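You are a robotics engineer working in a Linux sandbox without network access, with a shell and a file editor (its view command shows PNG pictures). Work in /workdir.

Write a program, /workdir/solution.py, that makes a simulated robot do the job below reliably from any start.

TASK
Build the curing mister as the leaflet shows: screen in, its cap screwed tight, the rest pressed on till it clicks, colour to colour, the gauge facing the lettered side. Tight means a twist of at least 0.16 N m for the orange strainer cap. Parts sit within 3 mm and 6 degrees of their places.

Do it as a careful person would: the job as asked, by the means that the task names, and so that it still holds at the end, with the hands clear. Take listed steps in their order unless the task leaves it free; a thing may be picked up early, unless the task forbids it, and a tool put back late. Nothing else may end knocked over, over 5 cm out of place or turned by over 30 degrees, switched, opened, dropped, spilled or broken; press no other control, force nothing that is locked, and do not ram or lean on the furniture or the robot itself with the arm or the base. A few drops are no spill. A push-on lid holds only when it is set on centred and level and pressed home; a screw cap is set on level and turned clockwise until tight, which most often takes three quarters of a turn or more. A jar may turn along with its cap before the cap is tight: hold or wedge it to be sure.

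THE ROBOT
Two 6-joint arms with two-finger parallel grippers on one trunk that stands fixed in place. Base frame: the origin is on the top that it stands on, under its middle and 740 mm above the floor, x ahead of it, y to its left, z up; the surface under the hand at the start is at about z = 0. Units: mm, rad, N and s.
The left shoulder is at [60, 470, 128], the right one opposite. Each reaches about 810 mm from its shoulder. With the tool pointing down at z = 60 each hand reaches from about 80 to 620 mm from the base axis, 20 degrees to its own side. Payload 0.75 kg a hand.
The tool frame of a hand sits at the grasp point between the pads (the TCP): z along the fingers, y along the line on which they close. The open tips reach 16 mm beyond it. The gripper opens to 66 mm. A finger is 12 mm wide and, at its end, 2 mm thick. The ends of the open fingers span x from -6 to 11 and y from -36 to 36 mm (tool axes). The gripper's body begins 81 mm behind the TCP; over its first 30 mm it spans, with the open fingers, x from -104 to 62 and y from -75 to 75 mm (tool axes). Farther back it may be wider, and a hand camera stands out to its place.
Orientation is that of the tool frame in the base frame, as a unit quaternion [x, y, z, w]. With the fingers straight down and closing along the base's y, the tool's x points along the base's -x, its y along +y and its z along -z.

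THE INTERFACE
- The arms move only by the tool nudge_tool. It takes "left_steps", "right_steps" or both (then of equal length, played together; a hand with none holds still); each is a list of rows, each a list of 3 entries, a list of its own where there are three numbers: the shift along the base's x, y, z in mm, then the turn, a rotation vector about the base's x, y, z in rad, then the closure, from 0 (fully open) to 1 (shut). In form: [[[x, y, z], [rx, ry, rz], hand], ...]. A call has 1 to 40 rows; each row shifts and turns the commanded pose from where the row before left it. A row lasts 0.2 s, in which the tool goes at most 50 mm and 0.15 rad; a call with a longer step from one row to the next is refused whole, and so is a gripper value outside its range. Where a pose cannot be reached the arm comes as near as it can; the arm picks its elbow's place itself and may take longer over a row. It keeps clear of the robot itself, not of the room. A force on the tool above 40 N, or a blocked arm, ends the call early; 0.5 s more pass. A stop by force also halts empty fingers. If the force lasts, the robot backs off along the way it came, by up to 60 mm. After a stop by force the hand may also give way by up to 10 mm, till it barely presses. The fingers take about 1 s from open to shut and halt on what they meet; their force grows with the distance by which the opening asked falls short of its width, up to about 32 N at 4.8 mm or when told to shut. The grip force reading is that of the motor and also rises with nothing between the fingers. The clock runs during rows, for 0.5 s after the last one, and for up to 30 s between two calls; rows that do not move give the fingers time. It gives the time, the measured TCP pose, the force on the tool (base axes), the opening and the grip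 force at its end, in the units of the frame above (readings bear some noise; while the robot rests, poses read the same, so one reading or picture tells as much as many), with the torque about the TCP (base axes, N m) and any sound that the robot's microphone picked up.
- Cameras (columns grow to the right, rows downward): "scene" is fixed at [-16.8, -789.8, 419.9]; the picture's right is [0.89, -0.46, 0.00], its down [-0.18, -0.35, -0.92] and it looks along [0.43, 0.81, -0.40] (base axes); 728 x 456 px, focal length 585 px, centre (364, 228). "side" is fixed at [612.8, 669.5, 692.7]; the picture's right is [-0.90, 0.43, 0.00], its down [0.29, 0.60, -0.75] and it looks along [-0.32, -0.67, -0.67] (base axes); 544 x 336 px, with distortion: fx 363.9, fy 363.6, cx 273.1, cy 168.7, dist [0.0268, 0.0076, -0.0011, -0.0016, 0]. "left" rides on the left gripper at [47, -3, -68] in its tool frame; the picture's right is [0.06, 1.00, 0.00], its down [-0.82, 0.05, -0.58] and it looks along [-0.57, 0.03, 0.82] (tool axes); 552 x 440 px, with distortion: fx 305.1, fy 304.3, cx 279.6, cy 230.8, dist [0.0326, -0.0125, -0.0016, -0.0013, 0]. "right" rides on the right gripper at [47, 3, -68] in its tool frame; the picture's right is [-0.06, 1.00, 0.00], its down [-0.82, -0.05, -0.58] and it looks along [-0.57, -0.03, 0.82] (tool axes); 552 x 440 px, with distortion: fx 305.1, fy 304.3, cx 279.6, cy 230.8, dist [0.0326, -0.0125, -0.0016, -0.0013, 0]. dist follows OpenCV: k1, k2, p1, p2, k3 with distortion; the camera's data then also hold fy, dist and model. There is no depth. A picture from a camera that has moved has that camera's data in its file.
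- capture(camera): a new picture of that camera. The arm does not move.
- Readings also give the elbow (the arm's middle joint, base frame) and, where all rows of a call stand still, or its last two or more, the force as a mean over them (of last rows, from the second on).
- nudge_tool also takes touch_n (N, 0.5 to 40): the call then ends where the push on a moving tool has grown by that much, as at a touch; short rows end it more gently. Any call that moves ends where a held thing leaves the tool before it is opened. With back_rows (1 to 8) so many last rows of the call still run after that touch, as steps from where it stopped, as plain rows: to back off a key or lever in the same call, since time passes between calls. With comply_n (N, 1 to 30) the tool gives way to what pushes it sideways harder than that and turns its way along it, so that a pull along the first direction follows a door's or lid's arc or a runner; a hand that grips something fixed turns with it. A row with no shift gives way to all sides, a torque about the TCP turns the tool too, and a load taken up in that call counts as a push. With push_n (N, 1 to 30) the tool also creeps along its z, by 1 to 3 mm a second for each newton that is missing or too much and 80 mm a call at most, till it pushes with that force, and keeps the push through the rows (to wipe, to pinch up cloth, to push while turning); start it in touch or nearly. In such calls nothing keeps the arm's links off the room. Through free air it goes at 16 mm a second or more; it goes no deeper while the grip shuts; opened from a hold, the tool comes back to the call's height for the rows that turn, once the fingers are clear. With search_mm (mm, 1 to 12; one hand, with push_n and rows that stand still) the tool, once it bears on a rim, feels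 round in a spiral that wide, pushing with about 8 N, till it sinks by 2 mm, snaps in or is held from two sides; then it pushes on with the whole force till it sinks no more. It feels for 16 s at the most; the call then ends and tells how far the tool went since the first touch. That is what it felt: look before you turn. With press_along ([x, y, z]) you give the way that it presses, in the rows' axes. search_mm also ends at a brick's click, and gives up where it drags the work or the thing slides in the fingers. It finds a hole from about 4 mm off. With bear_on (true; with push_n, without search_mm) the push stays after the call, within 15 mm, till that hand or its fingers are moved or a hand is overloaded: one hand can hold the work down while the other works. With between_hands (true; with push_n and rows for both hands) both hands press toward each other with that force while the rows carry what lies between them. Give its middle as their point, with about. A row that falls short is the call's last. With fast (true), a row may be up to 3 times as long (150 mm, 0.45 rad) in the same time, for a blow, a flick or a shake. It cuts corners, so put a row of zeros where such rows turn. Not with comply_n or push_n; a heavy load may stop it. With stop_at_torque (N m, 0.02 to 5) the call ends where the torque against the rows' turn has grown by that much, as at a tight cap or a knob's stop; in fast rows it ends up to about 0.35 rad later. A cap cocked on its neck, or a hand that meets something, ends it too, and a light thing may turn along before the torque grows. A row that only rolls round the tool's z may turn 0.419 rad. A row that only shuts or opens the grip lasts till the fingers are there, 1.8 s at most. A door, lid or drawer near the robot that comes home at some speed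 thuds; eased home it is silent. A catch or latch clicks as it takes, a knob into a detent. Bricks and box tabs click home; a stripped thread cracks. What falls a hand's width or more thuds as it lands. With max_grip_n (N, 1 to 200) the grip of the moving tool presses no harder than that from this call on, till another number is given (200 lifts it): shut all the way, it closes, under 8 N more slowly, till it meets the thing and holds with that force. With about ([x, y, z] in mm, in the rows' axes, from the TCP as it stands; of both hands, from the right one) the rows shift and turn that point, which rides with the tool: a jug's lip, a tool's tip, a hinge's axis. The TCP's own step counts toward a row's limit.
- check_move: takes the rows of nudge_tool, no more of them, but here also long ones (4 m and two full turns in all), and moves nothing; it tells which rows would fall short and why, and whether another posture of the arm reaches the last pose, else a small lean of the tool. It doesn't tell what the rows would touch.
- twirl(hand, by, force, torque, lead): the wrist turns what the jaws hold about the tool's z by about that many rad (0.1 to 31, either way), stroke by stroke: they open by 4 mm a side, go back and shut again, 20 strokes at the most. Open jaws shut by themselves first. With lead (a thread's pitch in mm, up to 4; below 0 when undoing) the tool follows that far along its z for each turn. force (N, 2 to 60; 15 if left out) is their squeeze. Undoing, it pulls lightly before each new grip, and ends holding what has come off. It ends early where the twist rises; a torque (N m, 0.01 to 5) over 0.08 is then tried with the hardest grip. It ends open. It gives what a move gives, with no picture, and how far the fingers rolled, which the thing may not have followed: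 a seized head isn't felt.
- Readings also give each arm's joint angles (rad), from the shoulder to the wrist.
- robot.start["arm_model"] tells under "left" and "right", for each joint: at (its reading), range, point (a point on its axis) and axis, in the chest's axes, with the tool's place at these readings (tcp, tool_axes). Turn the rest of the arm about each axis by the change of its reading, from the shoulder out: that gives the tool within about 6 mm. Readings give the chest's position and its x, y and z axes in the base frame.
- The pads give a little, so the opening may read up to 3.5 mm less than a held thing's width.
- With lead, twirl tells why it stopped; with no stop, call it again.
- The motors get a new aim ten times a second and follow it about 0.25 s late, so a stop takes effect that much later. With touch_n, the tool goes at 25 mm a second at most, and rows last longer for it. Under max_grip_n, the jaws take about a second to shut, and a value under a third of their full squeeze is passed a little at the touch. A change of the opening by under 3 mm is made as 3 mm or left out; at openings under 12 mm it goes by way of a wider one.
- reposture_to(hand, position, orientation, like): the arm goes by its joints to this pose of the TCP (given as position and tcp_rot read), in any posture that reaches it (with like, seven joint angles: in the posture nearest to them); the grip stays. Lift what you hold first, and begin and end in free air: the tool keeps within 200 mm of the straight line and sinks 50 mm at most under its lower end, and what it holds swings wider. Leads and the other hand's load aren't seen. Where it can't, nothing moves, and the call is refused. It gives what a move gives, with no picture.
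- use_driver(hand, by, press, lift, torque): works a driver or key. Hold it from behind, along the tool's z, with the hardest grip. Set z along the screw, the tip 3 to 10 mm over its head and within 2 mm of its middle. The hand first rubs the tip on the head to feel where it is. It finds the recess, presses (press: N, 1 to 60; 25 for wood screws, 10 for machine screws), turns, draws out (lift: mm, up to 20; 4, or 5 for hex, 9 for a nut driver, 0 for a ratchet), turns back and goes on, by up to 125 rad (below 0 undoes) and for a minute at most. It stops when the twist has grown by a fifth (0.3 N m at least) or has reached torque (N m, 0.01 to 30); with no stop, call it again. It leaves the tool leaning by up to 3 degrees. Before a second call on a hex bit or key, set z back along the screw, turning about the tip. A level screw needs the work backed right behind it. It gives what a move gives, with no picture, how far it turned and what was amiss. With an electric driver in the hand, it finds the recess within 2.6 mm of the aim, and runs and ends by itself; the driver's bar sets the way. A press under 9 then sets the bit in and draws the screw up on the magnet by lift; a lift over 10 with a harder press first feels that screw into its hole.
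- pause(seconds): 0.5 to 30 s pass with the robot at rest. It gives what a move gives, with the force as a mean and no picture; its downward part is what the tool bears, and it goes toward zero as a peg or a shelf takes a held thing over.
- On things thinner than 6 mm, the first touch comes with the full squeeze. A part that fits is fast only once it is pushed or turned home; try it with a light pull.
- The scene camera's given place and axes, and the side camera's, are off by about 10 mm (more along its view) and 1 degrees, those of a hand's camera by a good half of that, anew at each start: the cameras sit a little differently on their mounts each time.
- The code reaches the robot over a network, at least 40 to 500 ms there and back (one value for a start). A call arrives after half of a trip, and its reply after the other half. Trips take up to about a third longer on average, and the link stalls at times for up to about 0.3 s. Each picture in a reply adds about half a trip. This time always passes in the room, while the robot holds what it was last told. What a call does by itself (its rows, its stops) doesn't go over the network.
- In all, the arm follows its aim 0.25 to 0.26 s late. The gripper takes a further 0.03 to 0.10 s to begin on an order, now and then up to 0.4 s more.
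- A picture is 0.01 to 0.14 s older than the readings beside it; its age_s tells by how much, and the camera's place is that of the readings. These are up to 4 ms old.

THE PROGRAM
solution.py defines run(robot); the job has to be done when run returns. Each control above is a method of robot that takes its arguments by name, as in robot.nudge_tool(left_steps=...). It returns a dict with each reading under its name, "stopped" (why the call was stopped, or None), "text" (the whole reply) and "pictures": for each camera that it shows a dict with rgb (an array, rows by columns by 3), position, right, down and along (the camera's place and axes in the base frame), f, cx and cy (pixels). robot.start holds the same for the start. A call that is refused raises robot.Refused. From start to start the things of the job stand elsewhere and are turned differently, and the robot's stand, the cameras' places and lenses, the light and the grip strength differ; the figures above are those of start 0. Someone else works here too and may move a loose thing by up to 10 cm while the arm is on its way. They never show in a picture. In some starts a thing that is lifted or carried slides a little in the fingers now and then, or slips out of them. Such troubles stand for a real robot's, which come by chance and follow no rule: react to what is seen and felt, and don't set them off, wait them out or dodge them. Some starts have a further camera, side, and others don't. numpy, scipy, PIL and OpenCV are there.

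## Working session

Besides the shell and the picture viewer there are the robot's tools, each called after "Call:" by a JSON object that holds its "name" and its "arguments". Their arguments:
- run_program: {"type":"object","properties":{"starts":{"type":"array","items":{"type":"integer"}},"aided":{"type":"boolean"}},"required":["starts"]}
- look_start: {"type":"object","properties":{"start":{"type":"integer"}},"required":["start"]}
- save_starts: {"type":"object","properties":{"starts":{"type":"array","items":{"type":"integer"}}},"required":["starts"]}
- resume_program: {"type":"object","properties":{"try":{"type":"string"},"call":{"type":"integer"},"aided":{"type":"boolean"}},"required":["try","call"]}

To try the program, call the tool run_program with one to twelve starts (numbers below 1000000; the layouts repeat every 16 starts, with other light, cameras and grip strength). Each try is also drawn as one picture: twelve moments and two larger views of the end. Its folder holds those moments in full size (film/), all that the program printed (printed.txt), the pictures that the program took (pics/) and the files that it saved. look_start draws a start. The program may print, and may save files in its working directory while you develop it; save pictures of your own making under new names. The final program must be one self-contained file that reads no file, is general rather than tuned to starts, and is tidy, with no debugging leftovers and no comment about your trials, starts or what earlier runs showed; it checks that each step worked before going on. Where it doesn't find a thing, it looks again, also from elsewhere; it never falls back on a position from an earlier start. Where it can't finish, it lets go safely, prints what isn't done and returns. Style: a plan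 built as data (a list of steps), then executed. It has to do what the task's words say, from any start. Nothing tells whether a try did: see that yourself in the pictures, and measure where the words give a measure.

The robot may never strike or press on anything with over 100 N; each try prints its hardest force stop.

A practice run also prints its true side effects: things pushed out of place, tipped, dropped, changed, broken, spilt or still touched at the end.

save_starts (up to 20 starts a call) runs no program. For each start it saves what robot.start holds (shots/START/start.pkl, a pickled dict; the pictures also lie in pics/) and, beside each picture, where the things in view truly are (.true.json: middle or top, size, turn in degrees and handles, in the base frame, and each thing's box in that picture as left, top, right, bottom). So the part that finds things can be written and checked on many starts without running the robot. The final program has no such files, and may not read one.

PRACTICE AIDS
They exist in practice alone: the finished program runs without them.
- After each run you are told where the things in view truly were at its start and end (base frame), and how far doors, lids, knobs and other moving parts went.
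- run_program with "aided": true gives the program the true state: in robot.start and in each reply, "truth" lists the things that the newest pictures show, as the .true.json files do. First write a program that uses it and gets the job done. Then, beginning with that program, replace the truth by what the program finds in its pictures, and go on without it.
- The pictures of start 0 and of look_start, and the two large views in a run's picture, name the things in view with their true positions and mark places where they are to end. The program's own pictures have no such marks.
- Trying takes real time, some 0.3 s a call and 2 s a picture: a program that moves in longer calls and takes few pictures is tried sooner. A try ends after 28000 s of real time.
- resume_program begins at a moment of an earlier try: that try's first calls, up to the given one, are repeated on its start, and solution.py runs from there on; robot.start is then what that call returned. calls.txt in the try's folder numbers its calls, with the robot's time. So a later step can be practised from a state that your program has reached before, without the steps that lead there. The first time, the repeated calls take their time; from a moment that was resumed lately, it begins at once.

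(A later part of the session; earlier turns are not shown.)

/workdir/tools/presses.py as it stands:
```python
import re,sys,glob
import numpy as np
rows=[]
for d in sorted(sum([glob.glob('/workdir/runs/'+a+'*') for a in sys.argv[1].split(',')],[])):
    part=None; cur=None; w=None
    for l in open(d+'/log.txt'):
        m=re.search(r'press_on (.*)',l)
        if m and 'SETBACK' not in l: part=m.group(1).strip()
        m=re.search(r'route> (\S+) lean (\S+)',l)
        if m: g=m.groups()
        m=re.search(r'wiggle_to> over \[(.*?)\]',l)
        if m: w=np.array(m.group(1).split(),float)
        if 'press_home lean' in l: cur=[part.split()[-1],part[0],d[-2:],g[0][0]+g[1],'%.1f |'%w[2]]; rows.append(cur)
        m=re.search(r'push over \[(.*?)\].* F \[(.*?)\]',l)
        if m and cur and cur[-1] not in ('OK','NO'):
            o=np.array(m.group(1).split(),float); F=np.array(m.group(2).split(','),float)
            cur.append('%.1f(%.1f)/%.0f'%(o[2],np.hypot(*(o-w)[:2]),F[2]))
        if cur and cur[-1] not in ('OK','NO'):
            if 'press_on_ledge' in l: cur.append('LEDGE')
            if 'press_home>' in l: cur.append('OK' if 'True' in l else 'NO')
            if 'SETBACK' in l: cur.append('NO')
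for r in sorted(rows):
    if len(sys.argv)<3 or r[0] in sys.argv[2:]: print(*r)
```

View /workdir/runs/022_start53/film.png

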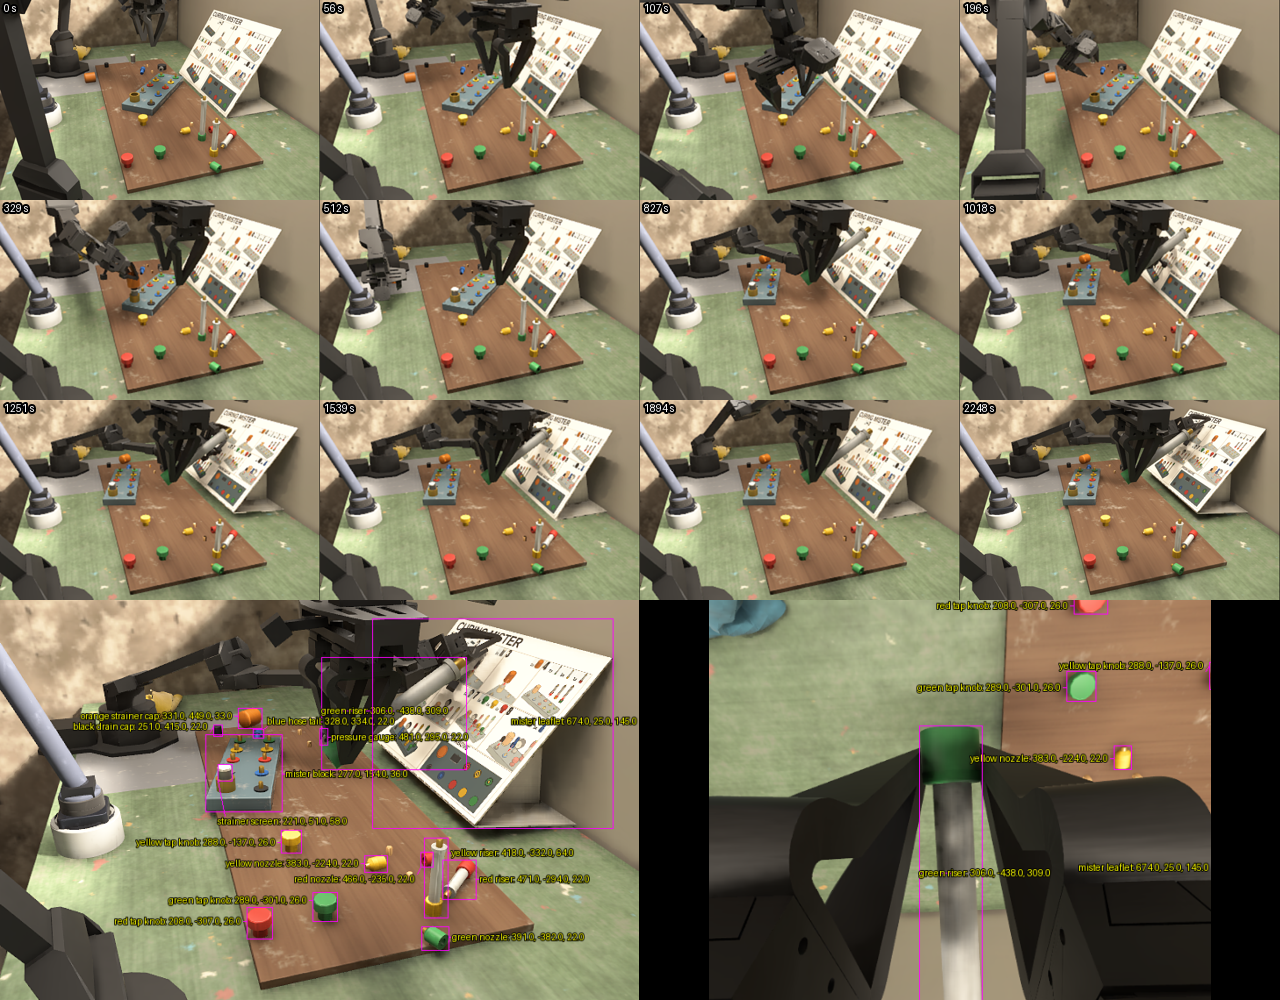

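```bash
cd /workdir; cat dev/moves.py; cd dev; python3 moves.py 022_start53 255 335 | cut -c1-260; ls ../runs/022_start53
```

```text
import sys; sys.path.insert(0,'/workdir/dev')
from t_path import *
np.set_printoptions(linewidth=220,suppress=True,precision=2)
run,a,b=sys.argv[1],int(sys.argv[2]),int(sys.argv[3])
for r in allrec(run):
    if 'move' in r and a<=r['call']<=b:
        s=SIDES[r['move']]
        print(r['call'],r['move'][0],r['by'][:8],r['ok'],'goal',r['goal'],'q-goal deg',((r['q']-r['goal'])/DEG).round(1),'tcp',forward(s,r['q'])[:3,3].round(),'F',np.round(r['F']))
255 l settle True goal [ 1.39  0.75  1.1  -0.74  1.47  1.94] q-goal deg [-0.1 -3.5  3.3 -1.  -1.   1.1] tcp [285.  -6.  98.] F [-3. 22. 20.]
256 l settle True goal [ 1.39  0.75  1.1  -0.74  1.47  1.94] q-goal deg [-0.  -3.3  2.9 -1.2 -0.8  1.2] tcp [285.  -7.  98.] F [-3. 19. 23.]
257 l settle True goal [ 1.39  0.75  1.1  -0.74  1.47  1.94] q-goal deg [-0.1 -3.1  2.6 -1.2 -0.6  1. ] tcp [285.  -8.  98.] F [-3. 17. 27.]
258 l settle True goal [ 1.39  0.75  1.1  -0.73  1.47  1.94] q-goal deg [-0.2 -3.1  2.5 -1.  -0.8  1.1] tcp [286.  -8.  98.] F [-2. 14. 30.]
259 l settle False goal [ 1.39  0.75  1.1  -0.74  1.47  1.94] q-goal deg [-0.1 -3.2  2.8 -1.6 -1.   0.8] tcp [286.  -8.  98.] F [-2.  6. -0.]
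260 l wiggle_t True goal [ 1.39  0.76  1.11 -0.72  1.46  1.95] q-goal deg [-0.  -5.7  5.1 -2.8 -1.5  2.4] tcp [285.  -2.  97.] F [  3. -13.  24.]
261 l wiggle_t True goal [ 1.39  0.77  1.11 -0.71  1.46  1.95] q-goal deg [-0.1 -5.8  5.  -2.6 -1.   2.3] tcp [284.  -0.  97.] F [ 0.  3. 24.]
264 l straight True goal [ 1.4   0.64  1.09 -0.75  1.55  1.91] q-goal deg [ -0.    3.8 -10.1   0.8   2.4  -4.4] tcp [285. -27. 155.] F [-5. 25. -4.]
266 l travel True goal [ 1.4   0.25  2.07  0.01  1.59 -0.03] q-goal deg [-13.8   4.2 -17.   30.3  20.4   9.2] tcp [ 79. 186. 144.] F [  5. -15.  -5.]
267 l straight True goal [ 1.4   0.31  2.08  0.01  1.51 -0.02] q-goal deg [-19.   -2.7  -2.4  -2.   11.4 -21.8] tcp [162. 292.  74.] F [  6. -10.  -6.]
268 l settle True goal [ 1.4   0.31  2.08  0.01  1.51 -0.02] q-goal deg [-3.  -9.6  9.  -2.1 -3.6 -7.6] tcp [104. 294.  43.] F [  4. -14.  -6.]
269 l settle True goal [ 1.4   0.31  2.08  0.01  1.51 -0.02] q-goal deg [ 1.1 -5.8  8.  -1.7 -6.4  0.8] tcp [ 92. 284.  26.] F [ 1. 11. 10.]
270 l straight True goal [ 1.4   0.33  2.09  0.01  1.49 -0.02] q-goal deg [ 1.  -2.7  5.4 -1.1 -4.8  0.7] tcp [ 91. 276.  16.] F [ 0. 20. 26.]
271 l straight True goal [ 1.4   0.34  2.09  0.01  1.48 -0.02] q-goal deg [ 0.9 -3.5  5.6 -1.  -4.8 -0.2] tcp [ 91. 276.  15.] F [-1. 18. 35.]
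272 l straight False goal [ 1.4   0.35  2.09  0.01  1.47 -0.02] q-goal deg [ 0.9 -4.2  5.8 -1.1 -4.6 -0.8] tcp [ 91. 276.  16.] F [ 1. -8.  4.]
276 l straight True goal [ 1.42  0.25  2.07 -0.01  1.53 -0.04] q-goal deg [ 2.7  2.6 -5.6  2.8 -1.5  1. ] tcp [ 79. 214.  44.] F [-1. 13.  2.]
279 l travel False goal [ 1.35  0.19  2.04 -0.06  1.56 -1.48] q-goal deg [11.5  9.9 -3.8  2.3 -7.4 80.8] tcp [ 67. 210.  17.] F [-1.  5.  0.]
280 l straight True goal [ 1.55  0.3   1.95 -0.02  1.52 -0.08] q-goal deg [ 0.8  3.7 -8.4  1.9  2.3  0.5] tcp [ 57. 171.  52.] F [ 1.  2. -8.]
282 l travel False goal [1.42 0.35 1.92 0.06 1.74 1.03] q-goal deg [  5.6   0.2  -1.8   1.1 -23.4 -61.3] tcp [ 61. 158.  20.] F [-0.  6.  0.]
283 l straight True goal [ 1.52  0.3   1.86  0.08  1.42 -0.04] q-goal deg [ 1.1  3.3 -8.8  1.6  2.1  0.8] tcp [ 51. 117.  62.] F [ 1.  5. -6.]
285 l travel True goal [1.28 0.16 2.07 0.15 1.58 0.6 ] q-goal deg [ 7.1 -3.1 -3.7 -7.1  3.8 21.9] tcp [ 95. 240. 102.] F [  1. -14.  -4.]
290 l travel False goal [ 1.41  0.18  2.15  0.    1.5  -0.04] q-goal deg [ 4.5  5.9 -5.2  0.8 -3.2 47.8] tcp [ 76. 236.  30.] F [1. 2. 4.]
291 l straight True goal [1.49 0.22 2.04 0.01 1.54 0.79] q-goal deg [ 0.6  3.9 -7.4  1.9  0.1  0.1] tcp [ 69. 196.  58.] F [ 1.  7. -6.]
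295 l travel True goal [0.77 0.05 2.35 0.43 1.37 0.42] q-goal deg [13.1 -4.2 -1.9  2.7  6.6 27.8] tcp [ 78. 274.  87.] F [  6. -12.  -5.]
297 l straight True goal [0.8  0.08 2.4  0.45 1.28 0.4 ] q-goal deg [ 1.8 -7.7  3.6  3.4  9.8  3.7] tcp [ 77. 308.  75.] F [ 5. -8. -2.]
298 l settle True goal [0.8  0.08 2.4  0.45 1.28 0.4 ] q-goal deg [-0.1 -3.2  4.2  1.4  1.8 -4.7] tcp [ 94. 309.  43.] F [-0. -3.  8.]
299 l settle True goal [0.8  0.08 2.4  0.45 1.28 0.4 ] q-goal deg [ 0.2 -0.8  4.   1.  -1.9 -3.4] tcp [100. 306.  29.] F [-6.  6.  5.]
300 l settle True goal [0.8  0.08 2.4  0.45 1.28 0.4 ] q-goal deg [ 0.6  0.8  2.5  1.1 -1.5 -1.7] tcp [104. 300.  28.] F [-7.  9.  2.]
301 l straight True goal [0.82 0.1  2.44 0.47 1.22 0.39] q-goal deg [-0.   0.2 -0.  -0.5 -1.5 -0.8] tcp [109. 294.  18.] F [ 8. -2. 28.]
302 l settle True goal [0.82 0.1  2.44 0.47 1.22 0.39] q-goal deg [ 0.4 -0.  -0.  -0.4 -1.  -0.7] tcp [107. 294.  19.] F [ 3. -1.  4.]
303 l settle True goal [0.83 0.1  2.44 0.47 1.22 0.39] q-goal deg [ 0.4  0.2  0.1 -0.1 -0.6 -0.1] tcp [105. 295.  19.] F [-0. -1.  1.]
304 l settle True goal [0.82 0.1  2.44 0.48 1.22 0.38] q-goal deg [ 0.4  0.   0.  -0.  -0.2 -0.5] tcp [104. 295.  20.] F [-3.  0.  3.]
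306 l straight True goal [ 0.82 -0.    2.42  0.46  1.33  0.42] q-goal deg [ 0.2  4.8 -7.9  1.6 -3.8 -0.6] tcp [141. 250.  48.] F [ -0.   1. -11.]
309 l travel False goal [ 0.21  0.1   2.3   0.81  1.39 -2.51] q-goal deg [ 35.    3.2  -0.3 -18.7 -11.4 160.8] tcp [144. 252.  22.] F [ 1. -1.  2.]
310 l straight True goal [0.82 0.07 2.27 0.47 1.29 0.35] q-goal deg [ 0.1  4.8 -8.3  1.5 -2.3 -0.1] tcp [178. 209.  52.] F [-4.  4. -6.]
313 l straight True goal [0.82 0.12 2.16 0.51 1.24 0.36] q-goal deg [  0.3   4.8 -10.    1.5  -2.2  -0.2] tcp [214. 162.  66.] F [-9.  8.  0.]
315 l travel False goal [ 0.95  0.6   1.47 -0.42  1.86  2.62] q-goal deg [  -6.9  -20.    31.2   54.7  -41.5 -133.3] tcp [215. 166.  39.] F [ 3. -0.  5.]
316 l straight True goal [0.83 0.19 1.98 0.51 1.22 0.34] q-goal deg [  0.2   4.7 -12.3   1.3  -1.    0.2] tcp [259. 111.  92.] F [-9. 11. -2.]
319 l straight True goal [0.83 0.23 1.89 0.55 1.15 0.34] q-goal deg [  0.2   6.1 -14.1   1.8  -1.4   0.2] tcp [288.  70.  98.] F [-10.  12.  -1.]
321 l travel False goal [ 1.18  0.6   1.52  0.49  1.83 -2.65] q-goal deg [-19.8  -9.3   9.6   5.4 -46.8 162.1] tcp [294.  72.  43.] F [ 10. -11.   2.]
322 l straight True goal [0.84 0.39 1.65 0.56 1.09 0.22] q-goal deg [  0.2   7.1 -19.2   0.4   2.    2.5] tcp [344.   7. 117.] F [-12.  15.  -2.]
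325 l straight True goal [0.84 0.38 1.55 0.61 1.03 0.25] q-goal deg [  0.3  11.3 -23.5   0.9   0.3   2. ] tcp [377. -37. 147.] F [-14.  17.  -4.]
327 l travel False goal [ 0.98  0.47  1.71 -0.41  1.76  2.67] q-goal deg [  -8.5   10.9  -21.    62.3  -54.2 -160.5] tcp [383. -22.  46.] F [-3.  3. -1.]
328 l straight True goal [ 0.83  0.62  1.31  0.65  0.88 -0.07] q-goal deg [  0.4  21.9 -48.8  -4.5  11.1  11.2] tcp [ 454. -110.  140.] F [-20.  22.  -3.]
330 l travel False goal [1.07 0.07 1.83 0.39 1.84 1.06] q-goal deg [  1.3 -13.1 -14.6  -3.8  19.8   1.7] tcp [115. 252. 309.] F [ 0.  0. -8.]
331 l straight False goal [ 1.09 -0.13  1.45  0.35  2.29  1.12] q-goal deg [ 0.1 -1.2  7.  -1.3 -5.5 -2.1] tcp [114. 252. 310.] F [ 4. -5. -4.]
334 l travel False goal [ 1.27  0.31  1.98 -0.58  1.56  2.56] q-goal deg [-10.4 -26.4 -23.6  51.9  36.3 -83.5] tcp [114. 252. 311.] F [  6. -10.   4.]
335 l straight False goal [ 1.09 -0.13  1.44  0.35  2.29  1.13] q-goal deg [-0.  -1.3  7.6 -1.  -5.9 -2. ] tcp [113. 253. 310.] F [  6. -12.   6.]
calls.txt
film
film.png
log.txt
pics
printed.txt
rec.pkl
solution.py
```

```bash
cd /workdir; sed -n 38,125p runs/022_start49/log.txt | cut -c1-230; cd dev; python3 moves.py 022_start49 115 190 | cut -c1-260
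```

```text
 110   181   16     take_in> #32 True sup 0.88 n 292 moved [ 0.1 -0.  -0.   0. ]
 110   181   16    fit_on_seat> #32 [ 0.2  0.1 -1.9 -0.6  0.7  0. ]
 110   181   16   sits_right> True err [ 5.3  0.  -0.1] tilt 0/0 TRUE off [ 2. -0.  0.] tilt 0 yaw -11 blk [356.0, 97.0] -70.0
 110   181   16  drop_in> DONE screen
 110   181   16  screw_on strainer cap
 110   181   16   inspect strainer cap
 117   194   16    locate> #34 strainer cap 0.89 err [ 5.5 -1.  -0.4] tilt 90/90
 117   194   18   route> left lean -126 r 21 cost 7.8 spot (array([152., 235.,  21.]), array([-1., -0.,  0.]))
 117   194   18   pick strainer cap
 121   201   18    judge #35 0.97 moved [ 1.4  0.7  0.6 -0.1  0.7  0.2] err [ 6.8 -0.3  0.5] tilt 89/90
 122   203   18    settle> True [ 0.1 -0.5  0.9]
 123   204   18    !! short ["left hand out of reach, approached as far as the arm can: row 3 (row 3: the arm would meet the robot's body; short by 4.0 mm and 0.0 rad)"]
 124   205   18     !! short ["left hand out of reach, approached as far as the arm can: row 1 (row 1: the arm would meet the robot's body; short by 4.0 mm and 0.017 rad)"]
 125   206   18     !! short ["left hand out of reach, approached as far as the arm can: row 1 (row 1: the arm would meet the robot's body; short by 4.0 mm and 0.017 rad)"]
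 126   206   18     !! short ["left hand out of reach, approached as far as the arm can: row 1 (row 1: the arm would meet the robot's body; short by 4.0 mm and 0.017 rad)"]
 127   207   18     !! short ["left hand out of reach, approached as far as the arm can: row 1 (row 1: the arm would meet the robot's body; short by 4.0 mm and 0.017 rad)"]
 127   207   18    settle> False [5.6 0.2 9.4]
 127   207   18    let_go F [2.4, 1.0, 6.0] T [0.13, 0.27, -0.13] w 55.7
 131   212   18    SETBACK in pick the hand does not get there
 131   212   18  recover 
 133   214   18  screw_on strainer cap
 133   214   18   inspect strainer cap
 140   223   18    locate> #37 strainer cap 0.93 err [ 6.  -1.   0.4] tilt 90/90
 140   223   18   route> left lean -54 r 21 cost 3.2 spot None
 140   223   18   pick strainer cap
 144   233   19    judge #38 0.83 moved [ 3.4  0.8 -0.8  0.1 -1.4 -0.2] err [ 9.4 -0.3  0.1] tilt 88/90
 145   235   19    settle> True [-1.2  0.9 -0.5]
 146   237   19    settle> True [-0.7  0.1  0.4]
 149   240   19    find_in_hand> #39 sup 0.81 n 222 change [-2.   0.2 -0.  -0.2 -2.2 -0.3] y 0.2 w 40.0 err [ 9.  -0.3 -0.5] tilt 90/89
 149   240   19   lower_onto 
 152   249   19    find_in_hand> #40 sup 0.78 n 218 change [ 0.  -0.1 -0.   0.1 -0.3  0.2] y 0.1 w 40.0 err [7.5 1.4 2.3] tilt 0/180
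 152   249   19    take_in> #40 True sup 0.95 n 193 moved [ 0.3  0.1 -0.3  0. ]
 153   250   19    settle> True [-0.3 -0.1 -0.4]
 155   252   19    find_in_hand> #41 sup 0.80 n 220 change [-0.   0.2 -0.2 -0.2 -0.5 -0.3] y 0.4 w 39.8 err [6.5 1.  2.9] tilt 1/179
 155   252   19    take_in> #41 True sup 0.98 n 199 moved [ 0.1 -0.  -0.   0. ]
 158   255   19     !! stopped stopped in row 2 (left hand): the force on the tool passed its limit at 40 N (the readings are from after the stop); the commanded pose is now the measured one heard None
 161   258   19    settle> False [-1.  -4.  16.9]
 162   260   19     !! stopped stopped in row 7 (left hand): the force on the tool passed its limit at 40 N (the readings are from after the stop); the commanded pose is now the measured one heard None
 162   260   19    wiggle_to> over [ 3.7 -1.8 32.2] entry 14.0 F [-0.1, 0.0, -1.6] T [0.07, -0.42, 0.14] w 39.8
 163   266   19    wiggle_to> over [ 3.  -3.6 25.5] entry 14.0 F [3.8, -1.4, 31.0] T [-0.13, 0.15, 0.21] w 39.7
 165   267   19    find_in_hand> #42 sup 0.76 n 224 change [ 8.3  0.1 -5.9 -0.5 -1.9 -0.7] y 0.4 w 39.7 err [6.6 1.3 1.9] tilt 1/179
 165   267   19    take_in> #42 True sup 0.96 n 218 moved [ 0. -0.  0.  0.]
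 169   271   19     !! stopped stopped in row 2 (left hand): the force on the tool passed its limit at 40 N (the readings are from after the stop); the commanded pose is now the measured one heard None
 171   274   19    settle> False [-0.5 -3.3 17.1]
 172   276   19     !! stopped stopped in row 8 (left hand): the force on the tool passed its limit at 40 N (the readings are from after the stop); the commanded pose is now the measured one heard None
 172   276   19    wiggle_to> over [ 3.2 -1.  34.7] entry 14.0 F [-0.6, 0.7, 0.6] T [0.08, -0.33, 0.17] w 39.8
 173   280   19     !! stopped stopped in row 19 (left hand): the force on the tool passed its limit at 40 N (the readings are from after the stop); the commanded pose is now the measured one heard None
 173   280   19    wiggle_to> over [ 4.1 -0.1 28.9] entry 14.0 F [1.6, 0.3, 1.9] T [0.13, -0.31, 0.16] w 39.8
 175   281   20    find_in_hand> #43 sup 0.75 n 208 change [ 6.9 -0.5 -4.2  0.6  0.6  0.8] y -0.0 w 39.7 err [6.8 0.9 2.2] tilt 3/177
 175   281   20    take_in> #43 True sup 0.96 n 239 moved [-0.1 -0.  -0.  -0. ]
 175   281   20    SETBACK in lower_onto it has shifted in the fingers
 175   281   20  recover 
 178   286   20   put_aside 
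 178   286   20    set_down [506.58 109.43  32.7 ]
 180   288   20     !! stopped stopped in row 3 (left hand): the force on the tool passed its limit at 51 N (the readings are from after the stop); the commanded pose is now the measured one heard None
 181   290   20     SETBACK in set_down the arm was stopped on its way
 181   290   20  recover 
 183   292   20   put_aside 
 183   292   20    set_down [279.52 -86.56  32.7 ]
 188   304   21     settle> False [-3.3  0.6 -5.1]
 191   309   21     let_go F [-8.2, 18.2, 15.8] T [0.1, 0.2, -0.04] w 40.0
 196   314   21     judge #44 0.26 moved [-0.2 -1.2  6.6 -6.4 -1.8 -7.7] err [ 6.  12.4  3.9] tilt 97/180
 196   314   21  screw_on strainer cap
 196   314   21   inspect strainer cap
 204   329   21    locate> #46 strainer cap 0.86 err [8.2 1.2 3.2] tilt 180/180
 204   329   22   route> left lean 140 r 21 cost 5.8 spot (array([289., 350.,  33.]), array([0.5, 0.9, 0. ]))
 204   329   22   pick strainer cap
 209   343   23    judge #47 0.73 moved [ 0.  -0.2 -2.5 -0.6  0.2  0. ] err [8.1 0.7 0.7] tilt 180/180
 210   344   23    settle> True [-0.3 -0.2 -0.7]
 211   346   23    settle> True [ 0.8 -0.4  0.6]
 214   350   23    find_in_hand> #48 sup 0.65 n 86 change [ 0.7 -0.2  1.5 -0.2 -0.4 -0.1] y -0.3 w 40.8 err [ 8.2  0.2 -0.2] tilt 178/179
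 214   350   23   set_down [289.45 349.53  32.7 ]
 217   359   24    find_in_hand> #49 sup 0.65 n 86 change [-0.  -0.   0.  -0.2 -0.1 -0.1] y -0.3 w 40.8 err [ 5.3  1.4 -0.6] tilt 90/90
 219   362   25    settle> True [ 1.   0.4 -0.4]
 220   363   25    let_go F [-0.1, -1.5, 13.2] T [-0.14, 0.12, 0.05] w 40.8
 225   369   25    judge #50 0.86 moved [-1.3 -1.5  0.6 -1.   0.6 -0.2] err [ 5.2 -0.3 -0.2] tilt 91/90
 225   369   25   route> left lean -34 r 21 cost 1.6 spot None
 225   369   25   pick strainer cap
 230   382   25    judge #51 0.74 moved [ 0.5  0.8 -0.5  1.1 -0.6 -0.4] err [ 5.8  0.4 -0.2] tilt 90/90
 232   384   25    settle> True [-1.1 -0.6 -0.3]
 234   387   25    settle> True [ 0.7 -0.2  0.2]
 237   391   25    find_in_hand> #52 sup 0.62 n 170 change [-1.   0.   1.   0.1  0.6  0.1] y -0.1 w 40.6 err [ 4.7  0.  -1.3] tilt 89/90
 237   391   25   lower_onto 
 240   400   26    find_in_hand> #53 sup 0.73 n 170 change [-0.1  0.  -0.3 -0.1 -0.6 -0. ] y -0.0 w 40.6 err [ 7.1  0.9 -1.1] tilt 0/1
 240   400   26    take_in> #53 True sup 0.96 n 146 moved [-0.3 -0.3 -1.2 -0. ]
 241   401   26    settle> True [-0.4 -0.3  0.6]
 243   403   26    find_in_hand> #54 sup 0.72 n 166 change [-0.3  0.  -0.2 -0.1 -0.6 -0. ] y 0.0 w 40.6 err [ 7.   0.7 -1.3] tilt 1/1
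 243   403   26    take_in> #54 True sup 0.93 n 154 moved [-0.1 -0.  -0.9 -0.1]
116 l travel True goal [ 1.49  0.15  2.21 -0.2   1.6   1.08] q-goal deg [-0.1  0.3  0.   0.  -0.  -0.1] tcp [114. 303.  68.] F [ 0. 12. -0.]
120 l travel True goal [ 0.52 -0.06  2.42  0.32  1.37  0.38] q-goal deg [ 0.1  0.  -0.  -0.2 -0.   0.5] tcp [160. 342.  59.] F [10. -7. -3.]
122 l straight True goal [ 0.54 -0.04  2.47  0.34  1.3   0.37] q-goal deg [-0.1 -0.2 -0.   0.2  0.1 -0. ] tcp [149. 341.  45.] F [ 3. -1.  8.]
123 l straight False goal [ 0.57 -0.02  2.51  0.37  1.23  0.36] q-goal deg [-0.9 -0.9 -1.5 -0.6  2.3  0.4] tcp [145. 340.  39.] F [4. 1. 7.]
124 l settle False goal [ 0.57 -0.01  2.51  0.37  1.23  0.36] q-goal deg [-0.9 -1.2 -1.5 -0.6  2.6  0.4] tcp [144. 340.  39.] F [ 3. -0.  7.]
125 l settle False goal [ 0.57 -0.01  2.51  0.37  1.23  0.36] q-goal deg [-0.9 -1.2 -1.4 -0.6  2.5  0.4] tcp [144. 340.  39.] F [ 3. -0.  7.]
126 l settle False goal [ 0.57 -0.01  2.51  0.37  1.23  0.36] q-goal deg [-1.  -1.1 -1.4 -0.6  2.6  0.4] tcp [144. 340.  39.] F [2. 1. 7.]
127 l settle False goal [ 0.57 -0.01  2.51  0.37  1.23  0.36] q-goal deg [-0.9 -1.1 -1.4 -0.6  2.6  0.4] tcp [144. 340.  39.] F [2. 1. 6.]
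131 l straight True goal [ 0.5  -0.08  2.38  0.31  1.43  0.39] q-goal deg [ 0.1  0.6  0.4 -0.1 -0.2 -0. ] tcp [164. 344.  69.] F [ -2.   2. -10.]
135 l travel True goal [0.83 0.08 2.21 0.19 1.54 1.29] q-goal deg [-0.1 -0.4 -0.1  0.1  0.2 -0.3] tcp [158. 309.  75.] F [-9.  9.  0.]
139 l travel True goal [ 1.55  0.14  2.21 -0.22  1.6   1.26] q-goal deg [-0.2  0.2  0.2  0.3 -0.1 -0.1] tcp [107. 301.  70.] F [0. 2. 2.]
143 l travel True goal [ 0.49 -0.05  2.38  0.31  1.39 -2.77] q-goal deg [ 0.3  0.2 -0.6 -0.4  0.1 -0. ] tcp [176. 341.  64.] F [11. -6. -1.]
145 l straight True goal [ 0.51 -0.02  2.42  0.32  1.32 -2.79] q-goal deg [-0.   0.   0.2 -0.  -0.  -0.1] tcp [164. 342.  47.] F [ 4. -1.  6.]
146 l straight True goal [ 0.53 -0.    2.47  0.34  1.25 -2.79] q-goal deg [ 0.1  0.   0.1  0.  -0.1 -0. ] tcp [154. 341.  33.] F [ 4. -1.  7.]
148 l straight True goal [ 0.54 -0.1   2.43  0.33  1.38 -2.74] q-goal deg [ 0.  -0.2  0.3  0.2 -0.2  0.3] tcp [152. 341.  64.] F [ -3.   1. -10.]
151 l travel True goal [0.42 0.56 1.39 0.63 1.93 0.71] q-goal deg [-0.1 -0.2  0.3 -0.1  0.1  0.1] tcp [349. 220. 126.] F [-18.   8.  -2.]
153 l settle True goal [0.42 0.57 1.39 0.63 1.92 0.71] q-goal deg [ 0.   0.1  0.   0.   0.  -0.1] tcp [350. 219. 120.] F [-16.   7.   0.]
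154 l straight True goal [0.42 0.6  1.41 0.62 1.88 0.68] q-goal deg [-0.3 -1.4 -0.4  1.4  1.1  0.7] tcp [351. 218. 115.] F [13. -2. 26.]
156 l settle True goal [0.42 0.61 1.42 0.63 1.88 0.66] q-goal deg [-0.  -1.8 -0.3  1.5  1.1  0.6] tcp [350. 216. 114.] F [13. -2. 34.]
157 l settle True goal [0.42 0.61 1.42 0.63 1.88 0.66] q-goal deg [-0.  -2.1  0.1  1.4  0.6  0.4] tcp [350. 216. 114.] F [ 3.  1. 38.]
158 l settle False goal [0.42 0.61 1.42 0.63 1.88 0.66] q-goal deg [-0.  -2.   0.1  1.5  0.8  0.3] tcp [349. 217. 114.] F [-2.  1.  0.]
159 l settle True goal [0.42 0.61 1.42 0.63 1.88 0.66] q-goal deg [ 0.  -1.9 -0.   1.5  0.9  0.3] tcp [349. 216. 113.] F [-10.   6.  25.]
160 l settle True goal [0.42 0.61 1.42 0.63 1.88 0.66] q-goal deg [-0.  -1.9 -0.   1.5  0.9  0.3] tcp [349. 216. 113.] F [-14.   7.  30.]
161 l settle True goal [0.42 0.61 1.42 0.63 1.88 0.66] q-goal deg [-0.  -1.9 -0.1  1.5  0.8  0.3] tcp [350. 216. 113.] F [-11.   6.  36.]
162 l wiggle_t False goal [0.42 0.63 1.42 0.61 1.86 0.65] q-goal deg [-0.1 -2.7 -0.2  2.5  1.9  0.7] tcp [350. 216. 111.] F [-0.  0. -2.]
163 l wiggle_t True goal [0.41 0.62 1.43 0.61 1.85 0.65] q-goal deg [ 0.1 -2.2  0.4  2.5  1.5 -0.1] tcp [348. 217. 104.] F [ 4. -1. 31.]
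164 l straight True goal [0.42 0.6  1.41 0.62 1.88 0.67] q-goal deg [ 0.3 -0.4 -0.1  0.8  0.5 -0.5] tcp [349. 216. 105.] F [-17.   5.   7.]
166 l settle True goal [0.41 0.64 1.41 0.64 1.88 0.63] q-goal deg [ 0.2 -2.3  0.   0.8  0.7  0.5] tcp [351. 218. 104.] F [-5.  0. 27.]
167 l settle True goal [0.41 0.64 1.41 0.64 1.88 0.63] q-goal deg [ 0.  -2.2 -0.   1.1  0.8  0.3] tcp [352. 218. 104.] F [-6.  2. 30.]
168 l settle True goal [0.41 0.64 1.41 0.64 1.88 0.63] q-goal deg [-0.1 -2.1 -0.   1.2  0.8  0. ] tcp [352. 218. 104.] F [-13.   4.  35.]
169 l settle False goal [0.41 0.64 1.41 0.64 1.88 0.63] q-goal deg [-0.1 -2.  -0.   1.4  0.9 -0.1] tcp [352. 217. 104.] F [1. 0. 1.]
170 l settle True goal [0.41 0.64 1.41 0.64 1.88 0.63] q-goal deg [-0.  -2.1  0.1  1.2  0.7  0. ] tcp [352. 218. 103.] F [ 5. -3. 27.]
171 l settle True goal [0.41 0.64 1.41 0.64 1.88 0.63] q-goal deg [-0.  -2.   0.   1.3  0.8  0. ] tcp [352. 218. 103.] F [-10.   4.  31.]
172 l wiggle_t False goal [0.41 0.67 1.41 0.63 1.86 0.62] q-goal deg [-0.  -3.1  0.1  2.5  2.   0.1] tcp [351. 217. 103.] F [-1.  1.  1.]
173 l wiggle_t False goal [0.41 0.66 1.42 0.62 1.85 0.62] q-goal deg [-0.1 -2.7  0.4  2.8  1.3  0.4] tcp [352. 217.  97.] F [2. 0. 2.]
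174 l straight True goal [0.41 0.63 1.42 0.64 1.88 0.64] q-goal deg [-0.1 -0.7 -0.   1.1  0.5 -0.5] tcp [351. 218.  97.] F [-6.  3. 16.]
178 l straight True goal [0.41 0.57 1.38 0.68 1.95 0.68] q-goal deg [ 0.   1.2 -1.8 -0.2  0.2  0.7] tcp [357. 216. 126.] F [-3.  1. -9.]
180 l travel False goal [ 0.68  0.43  1.6   0.03  0.55 -0.1 ] q-goal deg [-15.6  11.2 -13.7  32.5  77.5  44.1] tcp [363. 223.  98.] F [ 6. -3.  2.]
181 l straight True goal [0.41 0.59 1.32 0.61 1.96 0.72] q-goal deg [ 0.   1.3 -1.6  0.7  0.6  0.9] tcp [367. 220. 126.] F [-3.  2. -9.]
185 l travel True goal [ 1.18  0.51  1.47  0.11  0.61 -0.23] q-goal deg [-0.9  4.4 -0.  -5.6 -3.8 -0.8] tcp [290. -68.  35.] F [10. -8. 22.]
186 l straight True goal [ 1.18  0.55  1.5   0.12  0.54 -0.25] q-goal deg [ 0.5  0.6  1.1  0.7 -0.1 -0.8] tcp [260. -68.  35.] F [  8. -18.   2.]
187 l settle True goal [ 1.18  0.55  1.5   0.12  0.54 -0.25] q-goal deg [ 0.5  0.5  0.  -0.1  0.6  0.3] tcp [263. -70.  40.] F [-3.  7. -6.]
188 l settle True goal [ 1.18  0.55  1.5   0.12  0.54 -0.25] q-goal deg [ 0.2  0.4 -0.1  0.2  0.5  0.2] tcp [266. -70.  41.] F [-1. -0. -4.]
189 l straight True goal [ 1.18  0.56  1.51  0.12  0.52 -0.26] q-goal deg [ 0.2  0.7 -0.1  0.5 -0.1  0.3] tcp [266. -72.  33.] F [ 1. -5. 19.]
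190 l straight True goal [ 1.18  0.57  1.51  0.13  0.51 -0.26] q-goal deg [ 0.3  0.1  0.4 -0.2 -0.3  0.1] tcp [266. -70.  33.] F [  6. -20.  -1.]
```

```bash
cd /workdir; python3 tools/presses.py 022 | cut -c1-200
```

```text
cap d 48 l24 3.6 | 0.2(0.5)/11 -0.9(0.4)/8 OK
cap d 49 l0 3.1 | LEDGE 15.5(0.5)/-10 10.2(1.6)/11 9.6(1.5)/16 OK
cap d 49 l12 3.6 | LEDGE 17.6(2.5)/-10 13.0(5.0)/12 12.5(5.2)/17 12.0(5.3)/21 12.0(5.1)/27 11.9(5.1)/28 11.9(5.3)/34 OK
cap d 50 l12 1.6 | 0.3(0.2)/9 -0.4(0.3)/11 OK
cap d 51 l24 1.3 | LEDGE 20.4(2.6)/-9 15.3(3.8)/15 OK
cap d 52 r44 -0.0 | -0.3(0.3)/8 -1.4(0.6)/14 OK
cap d 54 l0 2.0 | 0.6(0.3)/12 -0.2(0.6)/10 OK
cap d 55 l0 3.2 | LEDGE 16.3(2.3)/-9 12.3(2.9)/12 11.9(2.0)/18 OK
gauge g 48 l0 2.5 | 1.6(0.2)/14 0.5(0.8)/22 OK
gauge g 49 l-44 1.8 | LEDGE 31.4(0.8)/-8 27.1(2.8)/14 25.7(4.5)/21 OK
gauge g 50 r54 2.9 | 2.7(0.1)/11 2.5(0.2)/17 2.2(0.6)/17 1.9(0.9)/22 1.0(1.6)/25 LEDGE 34.0(3.1)/-9 33.2(1.2)/-8 33.7(1.3)/-5 32.4(2.4)/-5 31.5(0.4)/-2 28.0(1.1)/10 27.7(1.8)/16 26.7(2.1)/24 OK
gauge g 51 r-44 2.2 | LEDGE 31.8(2.5)/-8 31.5(2.4)/-2 30.4(1.7)/-3 26.2(1.0)/11 24.9(1.5)/12 OK
gauge g 52 l44 0.8 | 0.5(0.2)/12 0.0(0.9)/14 -2.6(1.7)/19 LEDGE 30.8(4.5)/-9 28.2(4.0)/11 27.2(4.5)/13 OK
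gauge g 54 l12 1.9 | 1.8(0.1)/8 1.7(0.2)/15 0.3(0.7)/17 OK
gauge g 55 l-64 2.3 | LEDGE 32.4(5.0)/-9 27.9(4.6)/12 26.5(4.5)/21 OK
knob g 48 l12 3.7 | 1.7(0.5)/17 1.6(0.5)/16 0.7(0.4)/19 OK
knob g 49 r12 2.1 | LEDGE 16.1(1.2)/-9 12.2(1.2)/12 11.9(1.4)/19 11.4(0.9)/15 OK
knob g 50 r34 1.0 | 0.9(0.1)/12 0.8(0.3)/13 -0.1(0.7)/17 OK
knob g 51 l12 3.3 | LEDGE 15.9(0.1)/-9 17.6(1.5)/-5 17.9(0.5)/-8 18.2(1.1)/-5 18.5(1.3)/-5 11.7(2.7)/15 11.3(0.7)/13 10.7(1.2)/18 OK
knob g 52 l12 2.2 | 1.5(0.2)/15 1.3(0.5)/19 OK
knob g 54 r12 2.9 | 1.2(0.1)/6 0.9(0.3)/17 -0.0(0.6)/17 OK
knob g 55 r34 0.6 | LEDGE 22.2(4.2)/-10 21.1(4.3)/-1 20.8(3.3)/-4 21.0(3.2)/-4 20.1(1.8)/-1 15.6(2.2)/15 14.5(1.0)/13 OK
knob r 48 l12 3.8 | 0.7(0.7)/16 -0.2(0.6)/12 OK
knob r 49 r24 1.7 | LEDGE 17.1(1.1)/-10 13.2(0.4)/14 12.7(1.5)/14 12.1(2.0)/16 OK
knob r 50 l44 0.8 | 0.6(0.0)/12 -0.2(0.5)/18 OK
knob r 51 l12 1.6 | LEDGE 16.7(0.8)/-8 12.5(2.3)/16 12.1(2.7)/16 11.7(2.2)/21 OK
knob r 52 r24 0.1 | 0.0(0.0)/11 -0.1(0.2)/12 -0.9(0.4)/20 OK
knob r 54 l12 4.3 | 0.7(0.7)/16 0.6(0.9)/17 -0.1(0.6)/13 OK
knob r 55 r24 1.3 | LEDGE 19.0(5.3)/-10 19.7(5.5)/-2 20.0(5.0)/-2 20.2(4.7)/-2 20.4(4.6)/-1 14.1(6.4)/17 13.6(5.0)/8 OK
knob y 48 l44 3.4 | 1.1(0.1)/14 -0.0(0.5)/22 OK
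knob y 49 r12 0.8 | LEDGE 18.4(2.0)/-8 13.6(3.6)/18 13.4(4.1)/18 13.3(2.4)/25 OK
knob y 50 l44 1.5 | 1.1(0.2)/15 0.1(0.3)/20 OK
knob y 51 l12 4.1 | LEDGE 14.4(2.3)/-10 15.6(1.7)/-9 10.6(1.8)/14 10.4(2.2)/16 9.4(3.1)/17 OK
knob y 52 l24 2.1 | 1.9(0.1)/11 0.8(0.3)/22 OK
knob y 54 r0 0.8 | 0.6(0.2)/15 -0.3(0.5)/20 OK
knob y 55 r24 1.4 | LEDGE 15.4(5.0)/-8 18.3(5.0)/-2 16.2(1.0)/-8 17.6(3.7)/-3 13.6(5.9)/9 13.2(5.1)/15 12.6(4.1)/24 OK
nozzle g 48 r44 6.2 | 5.2(0.2)/12 3.7(0.3)/15 -0.6(1.2)/20 OK
nozzle g 49 r-34 5.6 | LEDGE 18.8(4.1)/-7 19.7(6.1)/-5 20.1(5.4)/3 20.3(4.7)/4 18.5(5.7)/4 22.1(4.3)/17 21.7(4.7)/24 17.7(7.6)/26 OK
nozzle g 50 l0 4.4 | 2.5(0.2)/18 -1.3(0.1)/7 OK
nozzle g 51 r-64 4.4 | LEDGE 22.8(1.5)/-8 15.9(0.6)/-2 15.6(2.3)/16 OK
nozzle g 52 l0 -0.0 | -0.3(1.4)/15 -0.2(1.3)/17 -0.3(1.3)/26 -0.3(1.3)/22 -0.3(1.3)/26 -1.4(1.1)/29 LEDGE 22.8(1.9)/-8 21.6(0.9)/6 21.4(0.5)/23 21.4(0.5)/30 OK
nozzle g 52 l0 -0.0 | -0.3(1.8)/15 -0.3(1.8)/16 -0.4(1.8)/24 -0.8(1.7)/29 -1.6(1.7)/26 LEDGE 21.8(0.8)/-8 22.2(1.2)/24 22.1(1.1)/25 22.1(1.1)/30 OK
nozzle g 52 l0 -0.0 | -0.4(0.5)/13 -0.4(0.6)/16 -0.5(0.8)/18 -0.6(0.8)/22 -0.6(0.9)/21 -0.8(0.9)/27 -5.4(0.9)/22 LEDGE 20.9(1.7)/-8 22.7(1.7)/23 22.7(1.6)/25 22.6(1.5)/24 22.5(1.5)/32 OK
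nozzle g 52 l0 -0.0 | -0.6(2.2)/13 -0.6(2.2)/18 -0.7(2.2)/27 -1.0(2.4)/29 LEDGE 20.6(1.3)/-8 21.9(2.6)/-5 22.1(1.5)/-3 22.2(1.3)/20 22.2(1.3)/22 22.2(1.0)/21 22.1(1.1)/26 22.1(1.1)/1 OK
nozzle g 52 l0 5.4 | -0.1(2.4)/10 -0.3(2.3)/20 -0.5(2.8)/28 -0.5(2.9)/22 -0.5(3.0)/25 -0.7(3.1)/27 -3.5(3.3)/29 LEDGE 16.6(0.9)/-8 21.0(0.5)/-8 21.3(1.1)/23 21.2(1.2)/23 21.3(1.5)/17 21.2(1.3)/33 OK
nozzle g 52 l0 5.4 | 0.1(1.6)/10 -0.2(1.6)/13 -0.5(1.8)/23 -0.7(1.9)/21 -0.9(2.0)/24 -1.3(1.8)/23 LEDGE 19.9(1.7)/-8 21.9(2.0)/25 21.8(2.0)/31 OK
nozzle g 52 l0 5.4 | 0.1(2.6)/14 0.1(2.6)/24 0.1(2.9)/20 -0.0(2.5)/27 -1.0(2.8)/21 -1.2(2.6)/33 LEDGE 24.5(1.4)/-6 26.3(1.1)/26 26.3(1.1)/25 26.3(1.2)/31 OK
nozzle g 52 r44 4.5 | 4.0(0.2)/13 3.2(0.6)/21 2.2(2.0)/18 LEDGE 20.0(0.9)/-8 18.0(1.4)/-4 21.6(0.5)/-5 18.2(0.7)/5 19.1(0.9)/5 17.7(0.6)/10 14.3(2.5)/20 13.6(3.5)/16 7.4(6.3)/17 OK
nozzle g 54 r0 6.0 | 1.0(0.4)/13 OK
nozzle g 55 r54 4.2 | LEDGE 12.3(2.6)/-9 18.1(2.8)/-7 19.5(4.3)/17 15.9(2.3)/12 OK
nozzle r 48 r64 4.3 | 3.2(0.6)/13 -0.4(0.6)/13 OK
nozzle r 49 r-44 5.4 | LEDGE 17.5(1.1)/-9 19.8(3.0)/-8 22.6(2.4)/-8 17.7(3.0)/0 16.4(2.8)/17 13.2(3.5)/15 OK
nozzle r 50 r-34 4.8 | 3.1(0.1)/11 -0.2(1.1)/17 OK
nozzle r 51 r-34 5.4 | LEDGE 18.9(1.7)/-9 21.5(3.3)/15 17.6(2.5)/14 OK
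nozzle r 51 r-44 6.9 | NO
nozzle r 51 r24 4.2 | LEDGE 18.9(5.1)/-9 18.9(3.4)/-5 7.3(6.3)/5 -1.4(8.8)/-3 OK
nozzle r 52 r-34 5.4 | 4.9(0.5)/17 4.1(0.3)/12 3.0(0.7)/16 2.7(0.9)/22 2.2(1.9)/21 LEDGE 20.2(0.8)/-8 20.6(0.8)/-0 19.2(1.8)/12 OK
nozzle r 54 r44 5.2 | 0.6(0.4)/11 OK
nozzle r 55 r64 4.2 | LEDGE 22.8(1.8)/-8 19.6(1.6)/-3 19.4(0.6)/-3 17.5(0.5)/0 16.6(1.1)/14 12.1(0.8)/15 OK
nozzle y 48 l0 4.3 | 0.9(2.0)/19 OK
nozzle y 48 r44 5.4 | 4.5(0.5)/9 4.3(0.1)/14 3.2(1.8)/14 LEDGE 15.6(2.3)/-7 17.7(1.2)/-6 16.6(2.2)/-5 16.5(2.1)/-2 19.5(3.5)/16 18.7(1.9)/19 18.7(1.9)/25 18.4(2.7)/30 OK
nozzle y 49 r64 3.7 | LEDGE 17.7(3.0)/-8 18.5(3.0)/-4 19.4(2.8)/-2 19.2(2.9)/-1 17.1(3.4)/12 OK
nozzle y 50 r-34 5.0 | 3.4(0.4)/15 -0.6(0.7)/14 OK
nozzle y 51 r54 4.3 | LEDGE 14.7(0.5)/-9 16.4(1.3)/17 12.4(1.7)/22 OK
nozzle y 52 r-34 5.7 | 5.0(0.5)/16 1.7(0.3)/11 OK
nozzle y 54 r-34 5.1 | 4.1(0.4)/17 0.3(0.1)/15 OK
nozzle y 55 l44 5.8 | LEDGE 16.0(1.0)/-9 17.6(1.1)/-5 20.0(2.0)/15 16.1(0.8)/12 OK
riser g 48 r34 0.8 | 0.7(0.3)/5 0.5(1.1)/14 0.4(2.6)/15 LEDGE 15.3(6.7)/-10 17.8(6.3)/-7 OK
riser g 49 r34 0.3 | LEDGE 18.7(2.9)/-10 20.5(3.7)/-6 20.6(3.4)/-7 18.2(3.4)/5 17.5(3.9)/2 17.0(3.6)/16 15.9(3.1)/14 OK
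riser g 50 r34 1.3 | 1.2(0.1)/11 1.0(0.3)/16 0.4(0.7)/19 OK
riser g 51 r34 0.7 | LEDGE 16.9(3.7)/-10 18.5(3.3)/-8 19.0(3.1)/-8 19.5(2.5)/-6 19.3(3.5)/-8 17.8(3.8)/17 OK
riser g 52 r44 1.2 | 1.0(0.0)/11 0.8(0.7)/10 -0.6(3.1)/16 OK
riser g 54 r34 2.0 | 1.5(0.0)/9 1.5(0.4)/14 0.3(0.5)/15 OK
riser g 55 r44 1.3 | LEDGE 16.1(3.4)/-10 17.6(4.6)/11 16.8(3.5)/14 OK
riser r 48 r44 4.1 | 3.9(0.0)/12 3.8(0.2)/12 3.4(0.6)/18 1.6(3.1)/19 LEDGE 11.6(2.9)/-10 15.6(0.6)/-4 15.5(1.7)/-6 15.6(2.1)/-6 16.1(2.2)/-8 16.2(0.9)/10 OK
riser r 49 r-54 0.9 | LEDGE 13.1(2.8)/-9 17.1(3.8)/-8 18.4(3.5)/-5 13.9(3.7)/5 17.9(4.0)/-8 18.5(1.7)/16 17.5(1.3)/20 OK
riser r 50 l0 0.7 | 0.7(0.2)/8 0.5(0.3)/13 -0.5(0.1)/18 OK
riser r 51 r-34 2.0 | LEDGE 15.9(3.7)/-9 18.1(3.2)/-5 17.3(2.4)/-4 17.5(2.3)/-4 17.6(2.3)/-3 17.3(1.8)/15 16.4(2.0)/20 OK
riser r 51 r-34 2.3 | NO
riser r 52 r44 0.9 | 0.7(0.2)/10 -0.5(0.4)/15 OK
riser r 54 r-34 2.0 | 1.7(0.4)/15 0.7(0.7)/19 OK
riser r 55 r-34 2.4 | LEDGE 22.0(8.2)/-10 17.2(8.8)/-2 17.0(7.9)/14 15.6(7.5)/15 OK
riser r 55 r-34 4.8 | NO
riser y 48 r34 1.7 | 1.2(0.1)/10 0.7(0.1)/8 0.2(0.4)/21 0.0(0.8)/22 -2.7(4.4)/20 OK
riser y 49 r34 0.5 | LEDGE 16.9(5.0)/-6 18.4(3.4)/-8 20.0(4.3)/-0 19.1(4.5)/7 11.9(3.0)/-0 11.7(3.1)/14 10.8(3.2)/16 OK
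riser y 50 r34 1.4 | 1.3(0.0)/9 1.3(0.7)/8 1.0(0.9)/14 -0.1(2.7)/20 OK
riser y 51 r34 0.5 | LEDGE 16.4(1.6)/-10 18.7(1.7)/-8 18.1(3.0)/-9 17.5(2.6)/18 16.5(3.1)/15 OK
riser y 52 r34 0.8 | 0.4(0.0)/8 0.1(0.4)/9 -0.8(1.7)/15 OK
riser y 54 r34 0.7 | 0.5(0.2)/11 -0.5(0.5)/16 OK
riser y 55 r44 1.1 | LEDGE 12.0(4.3)/-9 17.0(6.4)/-8 17.2(6.0)/-7 17.5(5.7)/-7 17.9(5.8)/-7 17.3(4.4)/16 16.3(4.2)/13 OK
tail h 48 l-44 1.4 | 1.2(0.2)/14 1.0(0.6)/19 -0.3(0.4)/26 OK
tail h 49 l-44 2.3 | LEDGE 20.1(1.9)/-9 16.4(2.5)/2 15.1(2.4)/17 14.0(1.8)/22 OK
tail h 50 l-34 3.2 | 3.2(0.3)/14 3.1(0.4)/17 2.0(0.4)/16 OK
tail h 51 l0 1.9 | LEDGE 17.3(0.5)/-9 16.3(0.7)/1 16.3(2.1)/-1 12.4(1.2)/5 11.0(1.3)/14 11.0(1.2)/20 10.8(1.3)/23 9.5(1.3)/31 OK
tail h 52 r0 1.6 | 1.4(0.2)/13 1.3(0.3)/14 0.1(1.0)/24 OK
tail h 54 l-44 2.5 | 2.3(0.5)/15 2.2(0.8)/20 1.2(0.7)/24 OK
tail h 55 l-44 6.3 | LEDGE 9.1(3.7)/-6 9.7(4.1)/-5 12.3(3.0)/-5 11.8(2.3)/21 10.7(2.1)/25 OK
```

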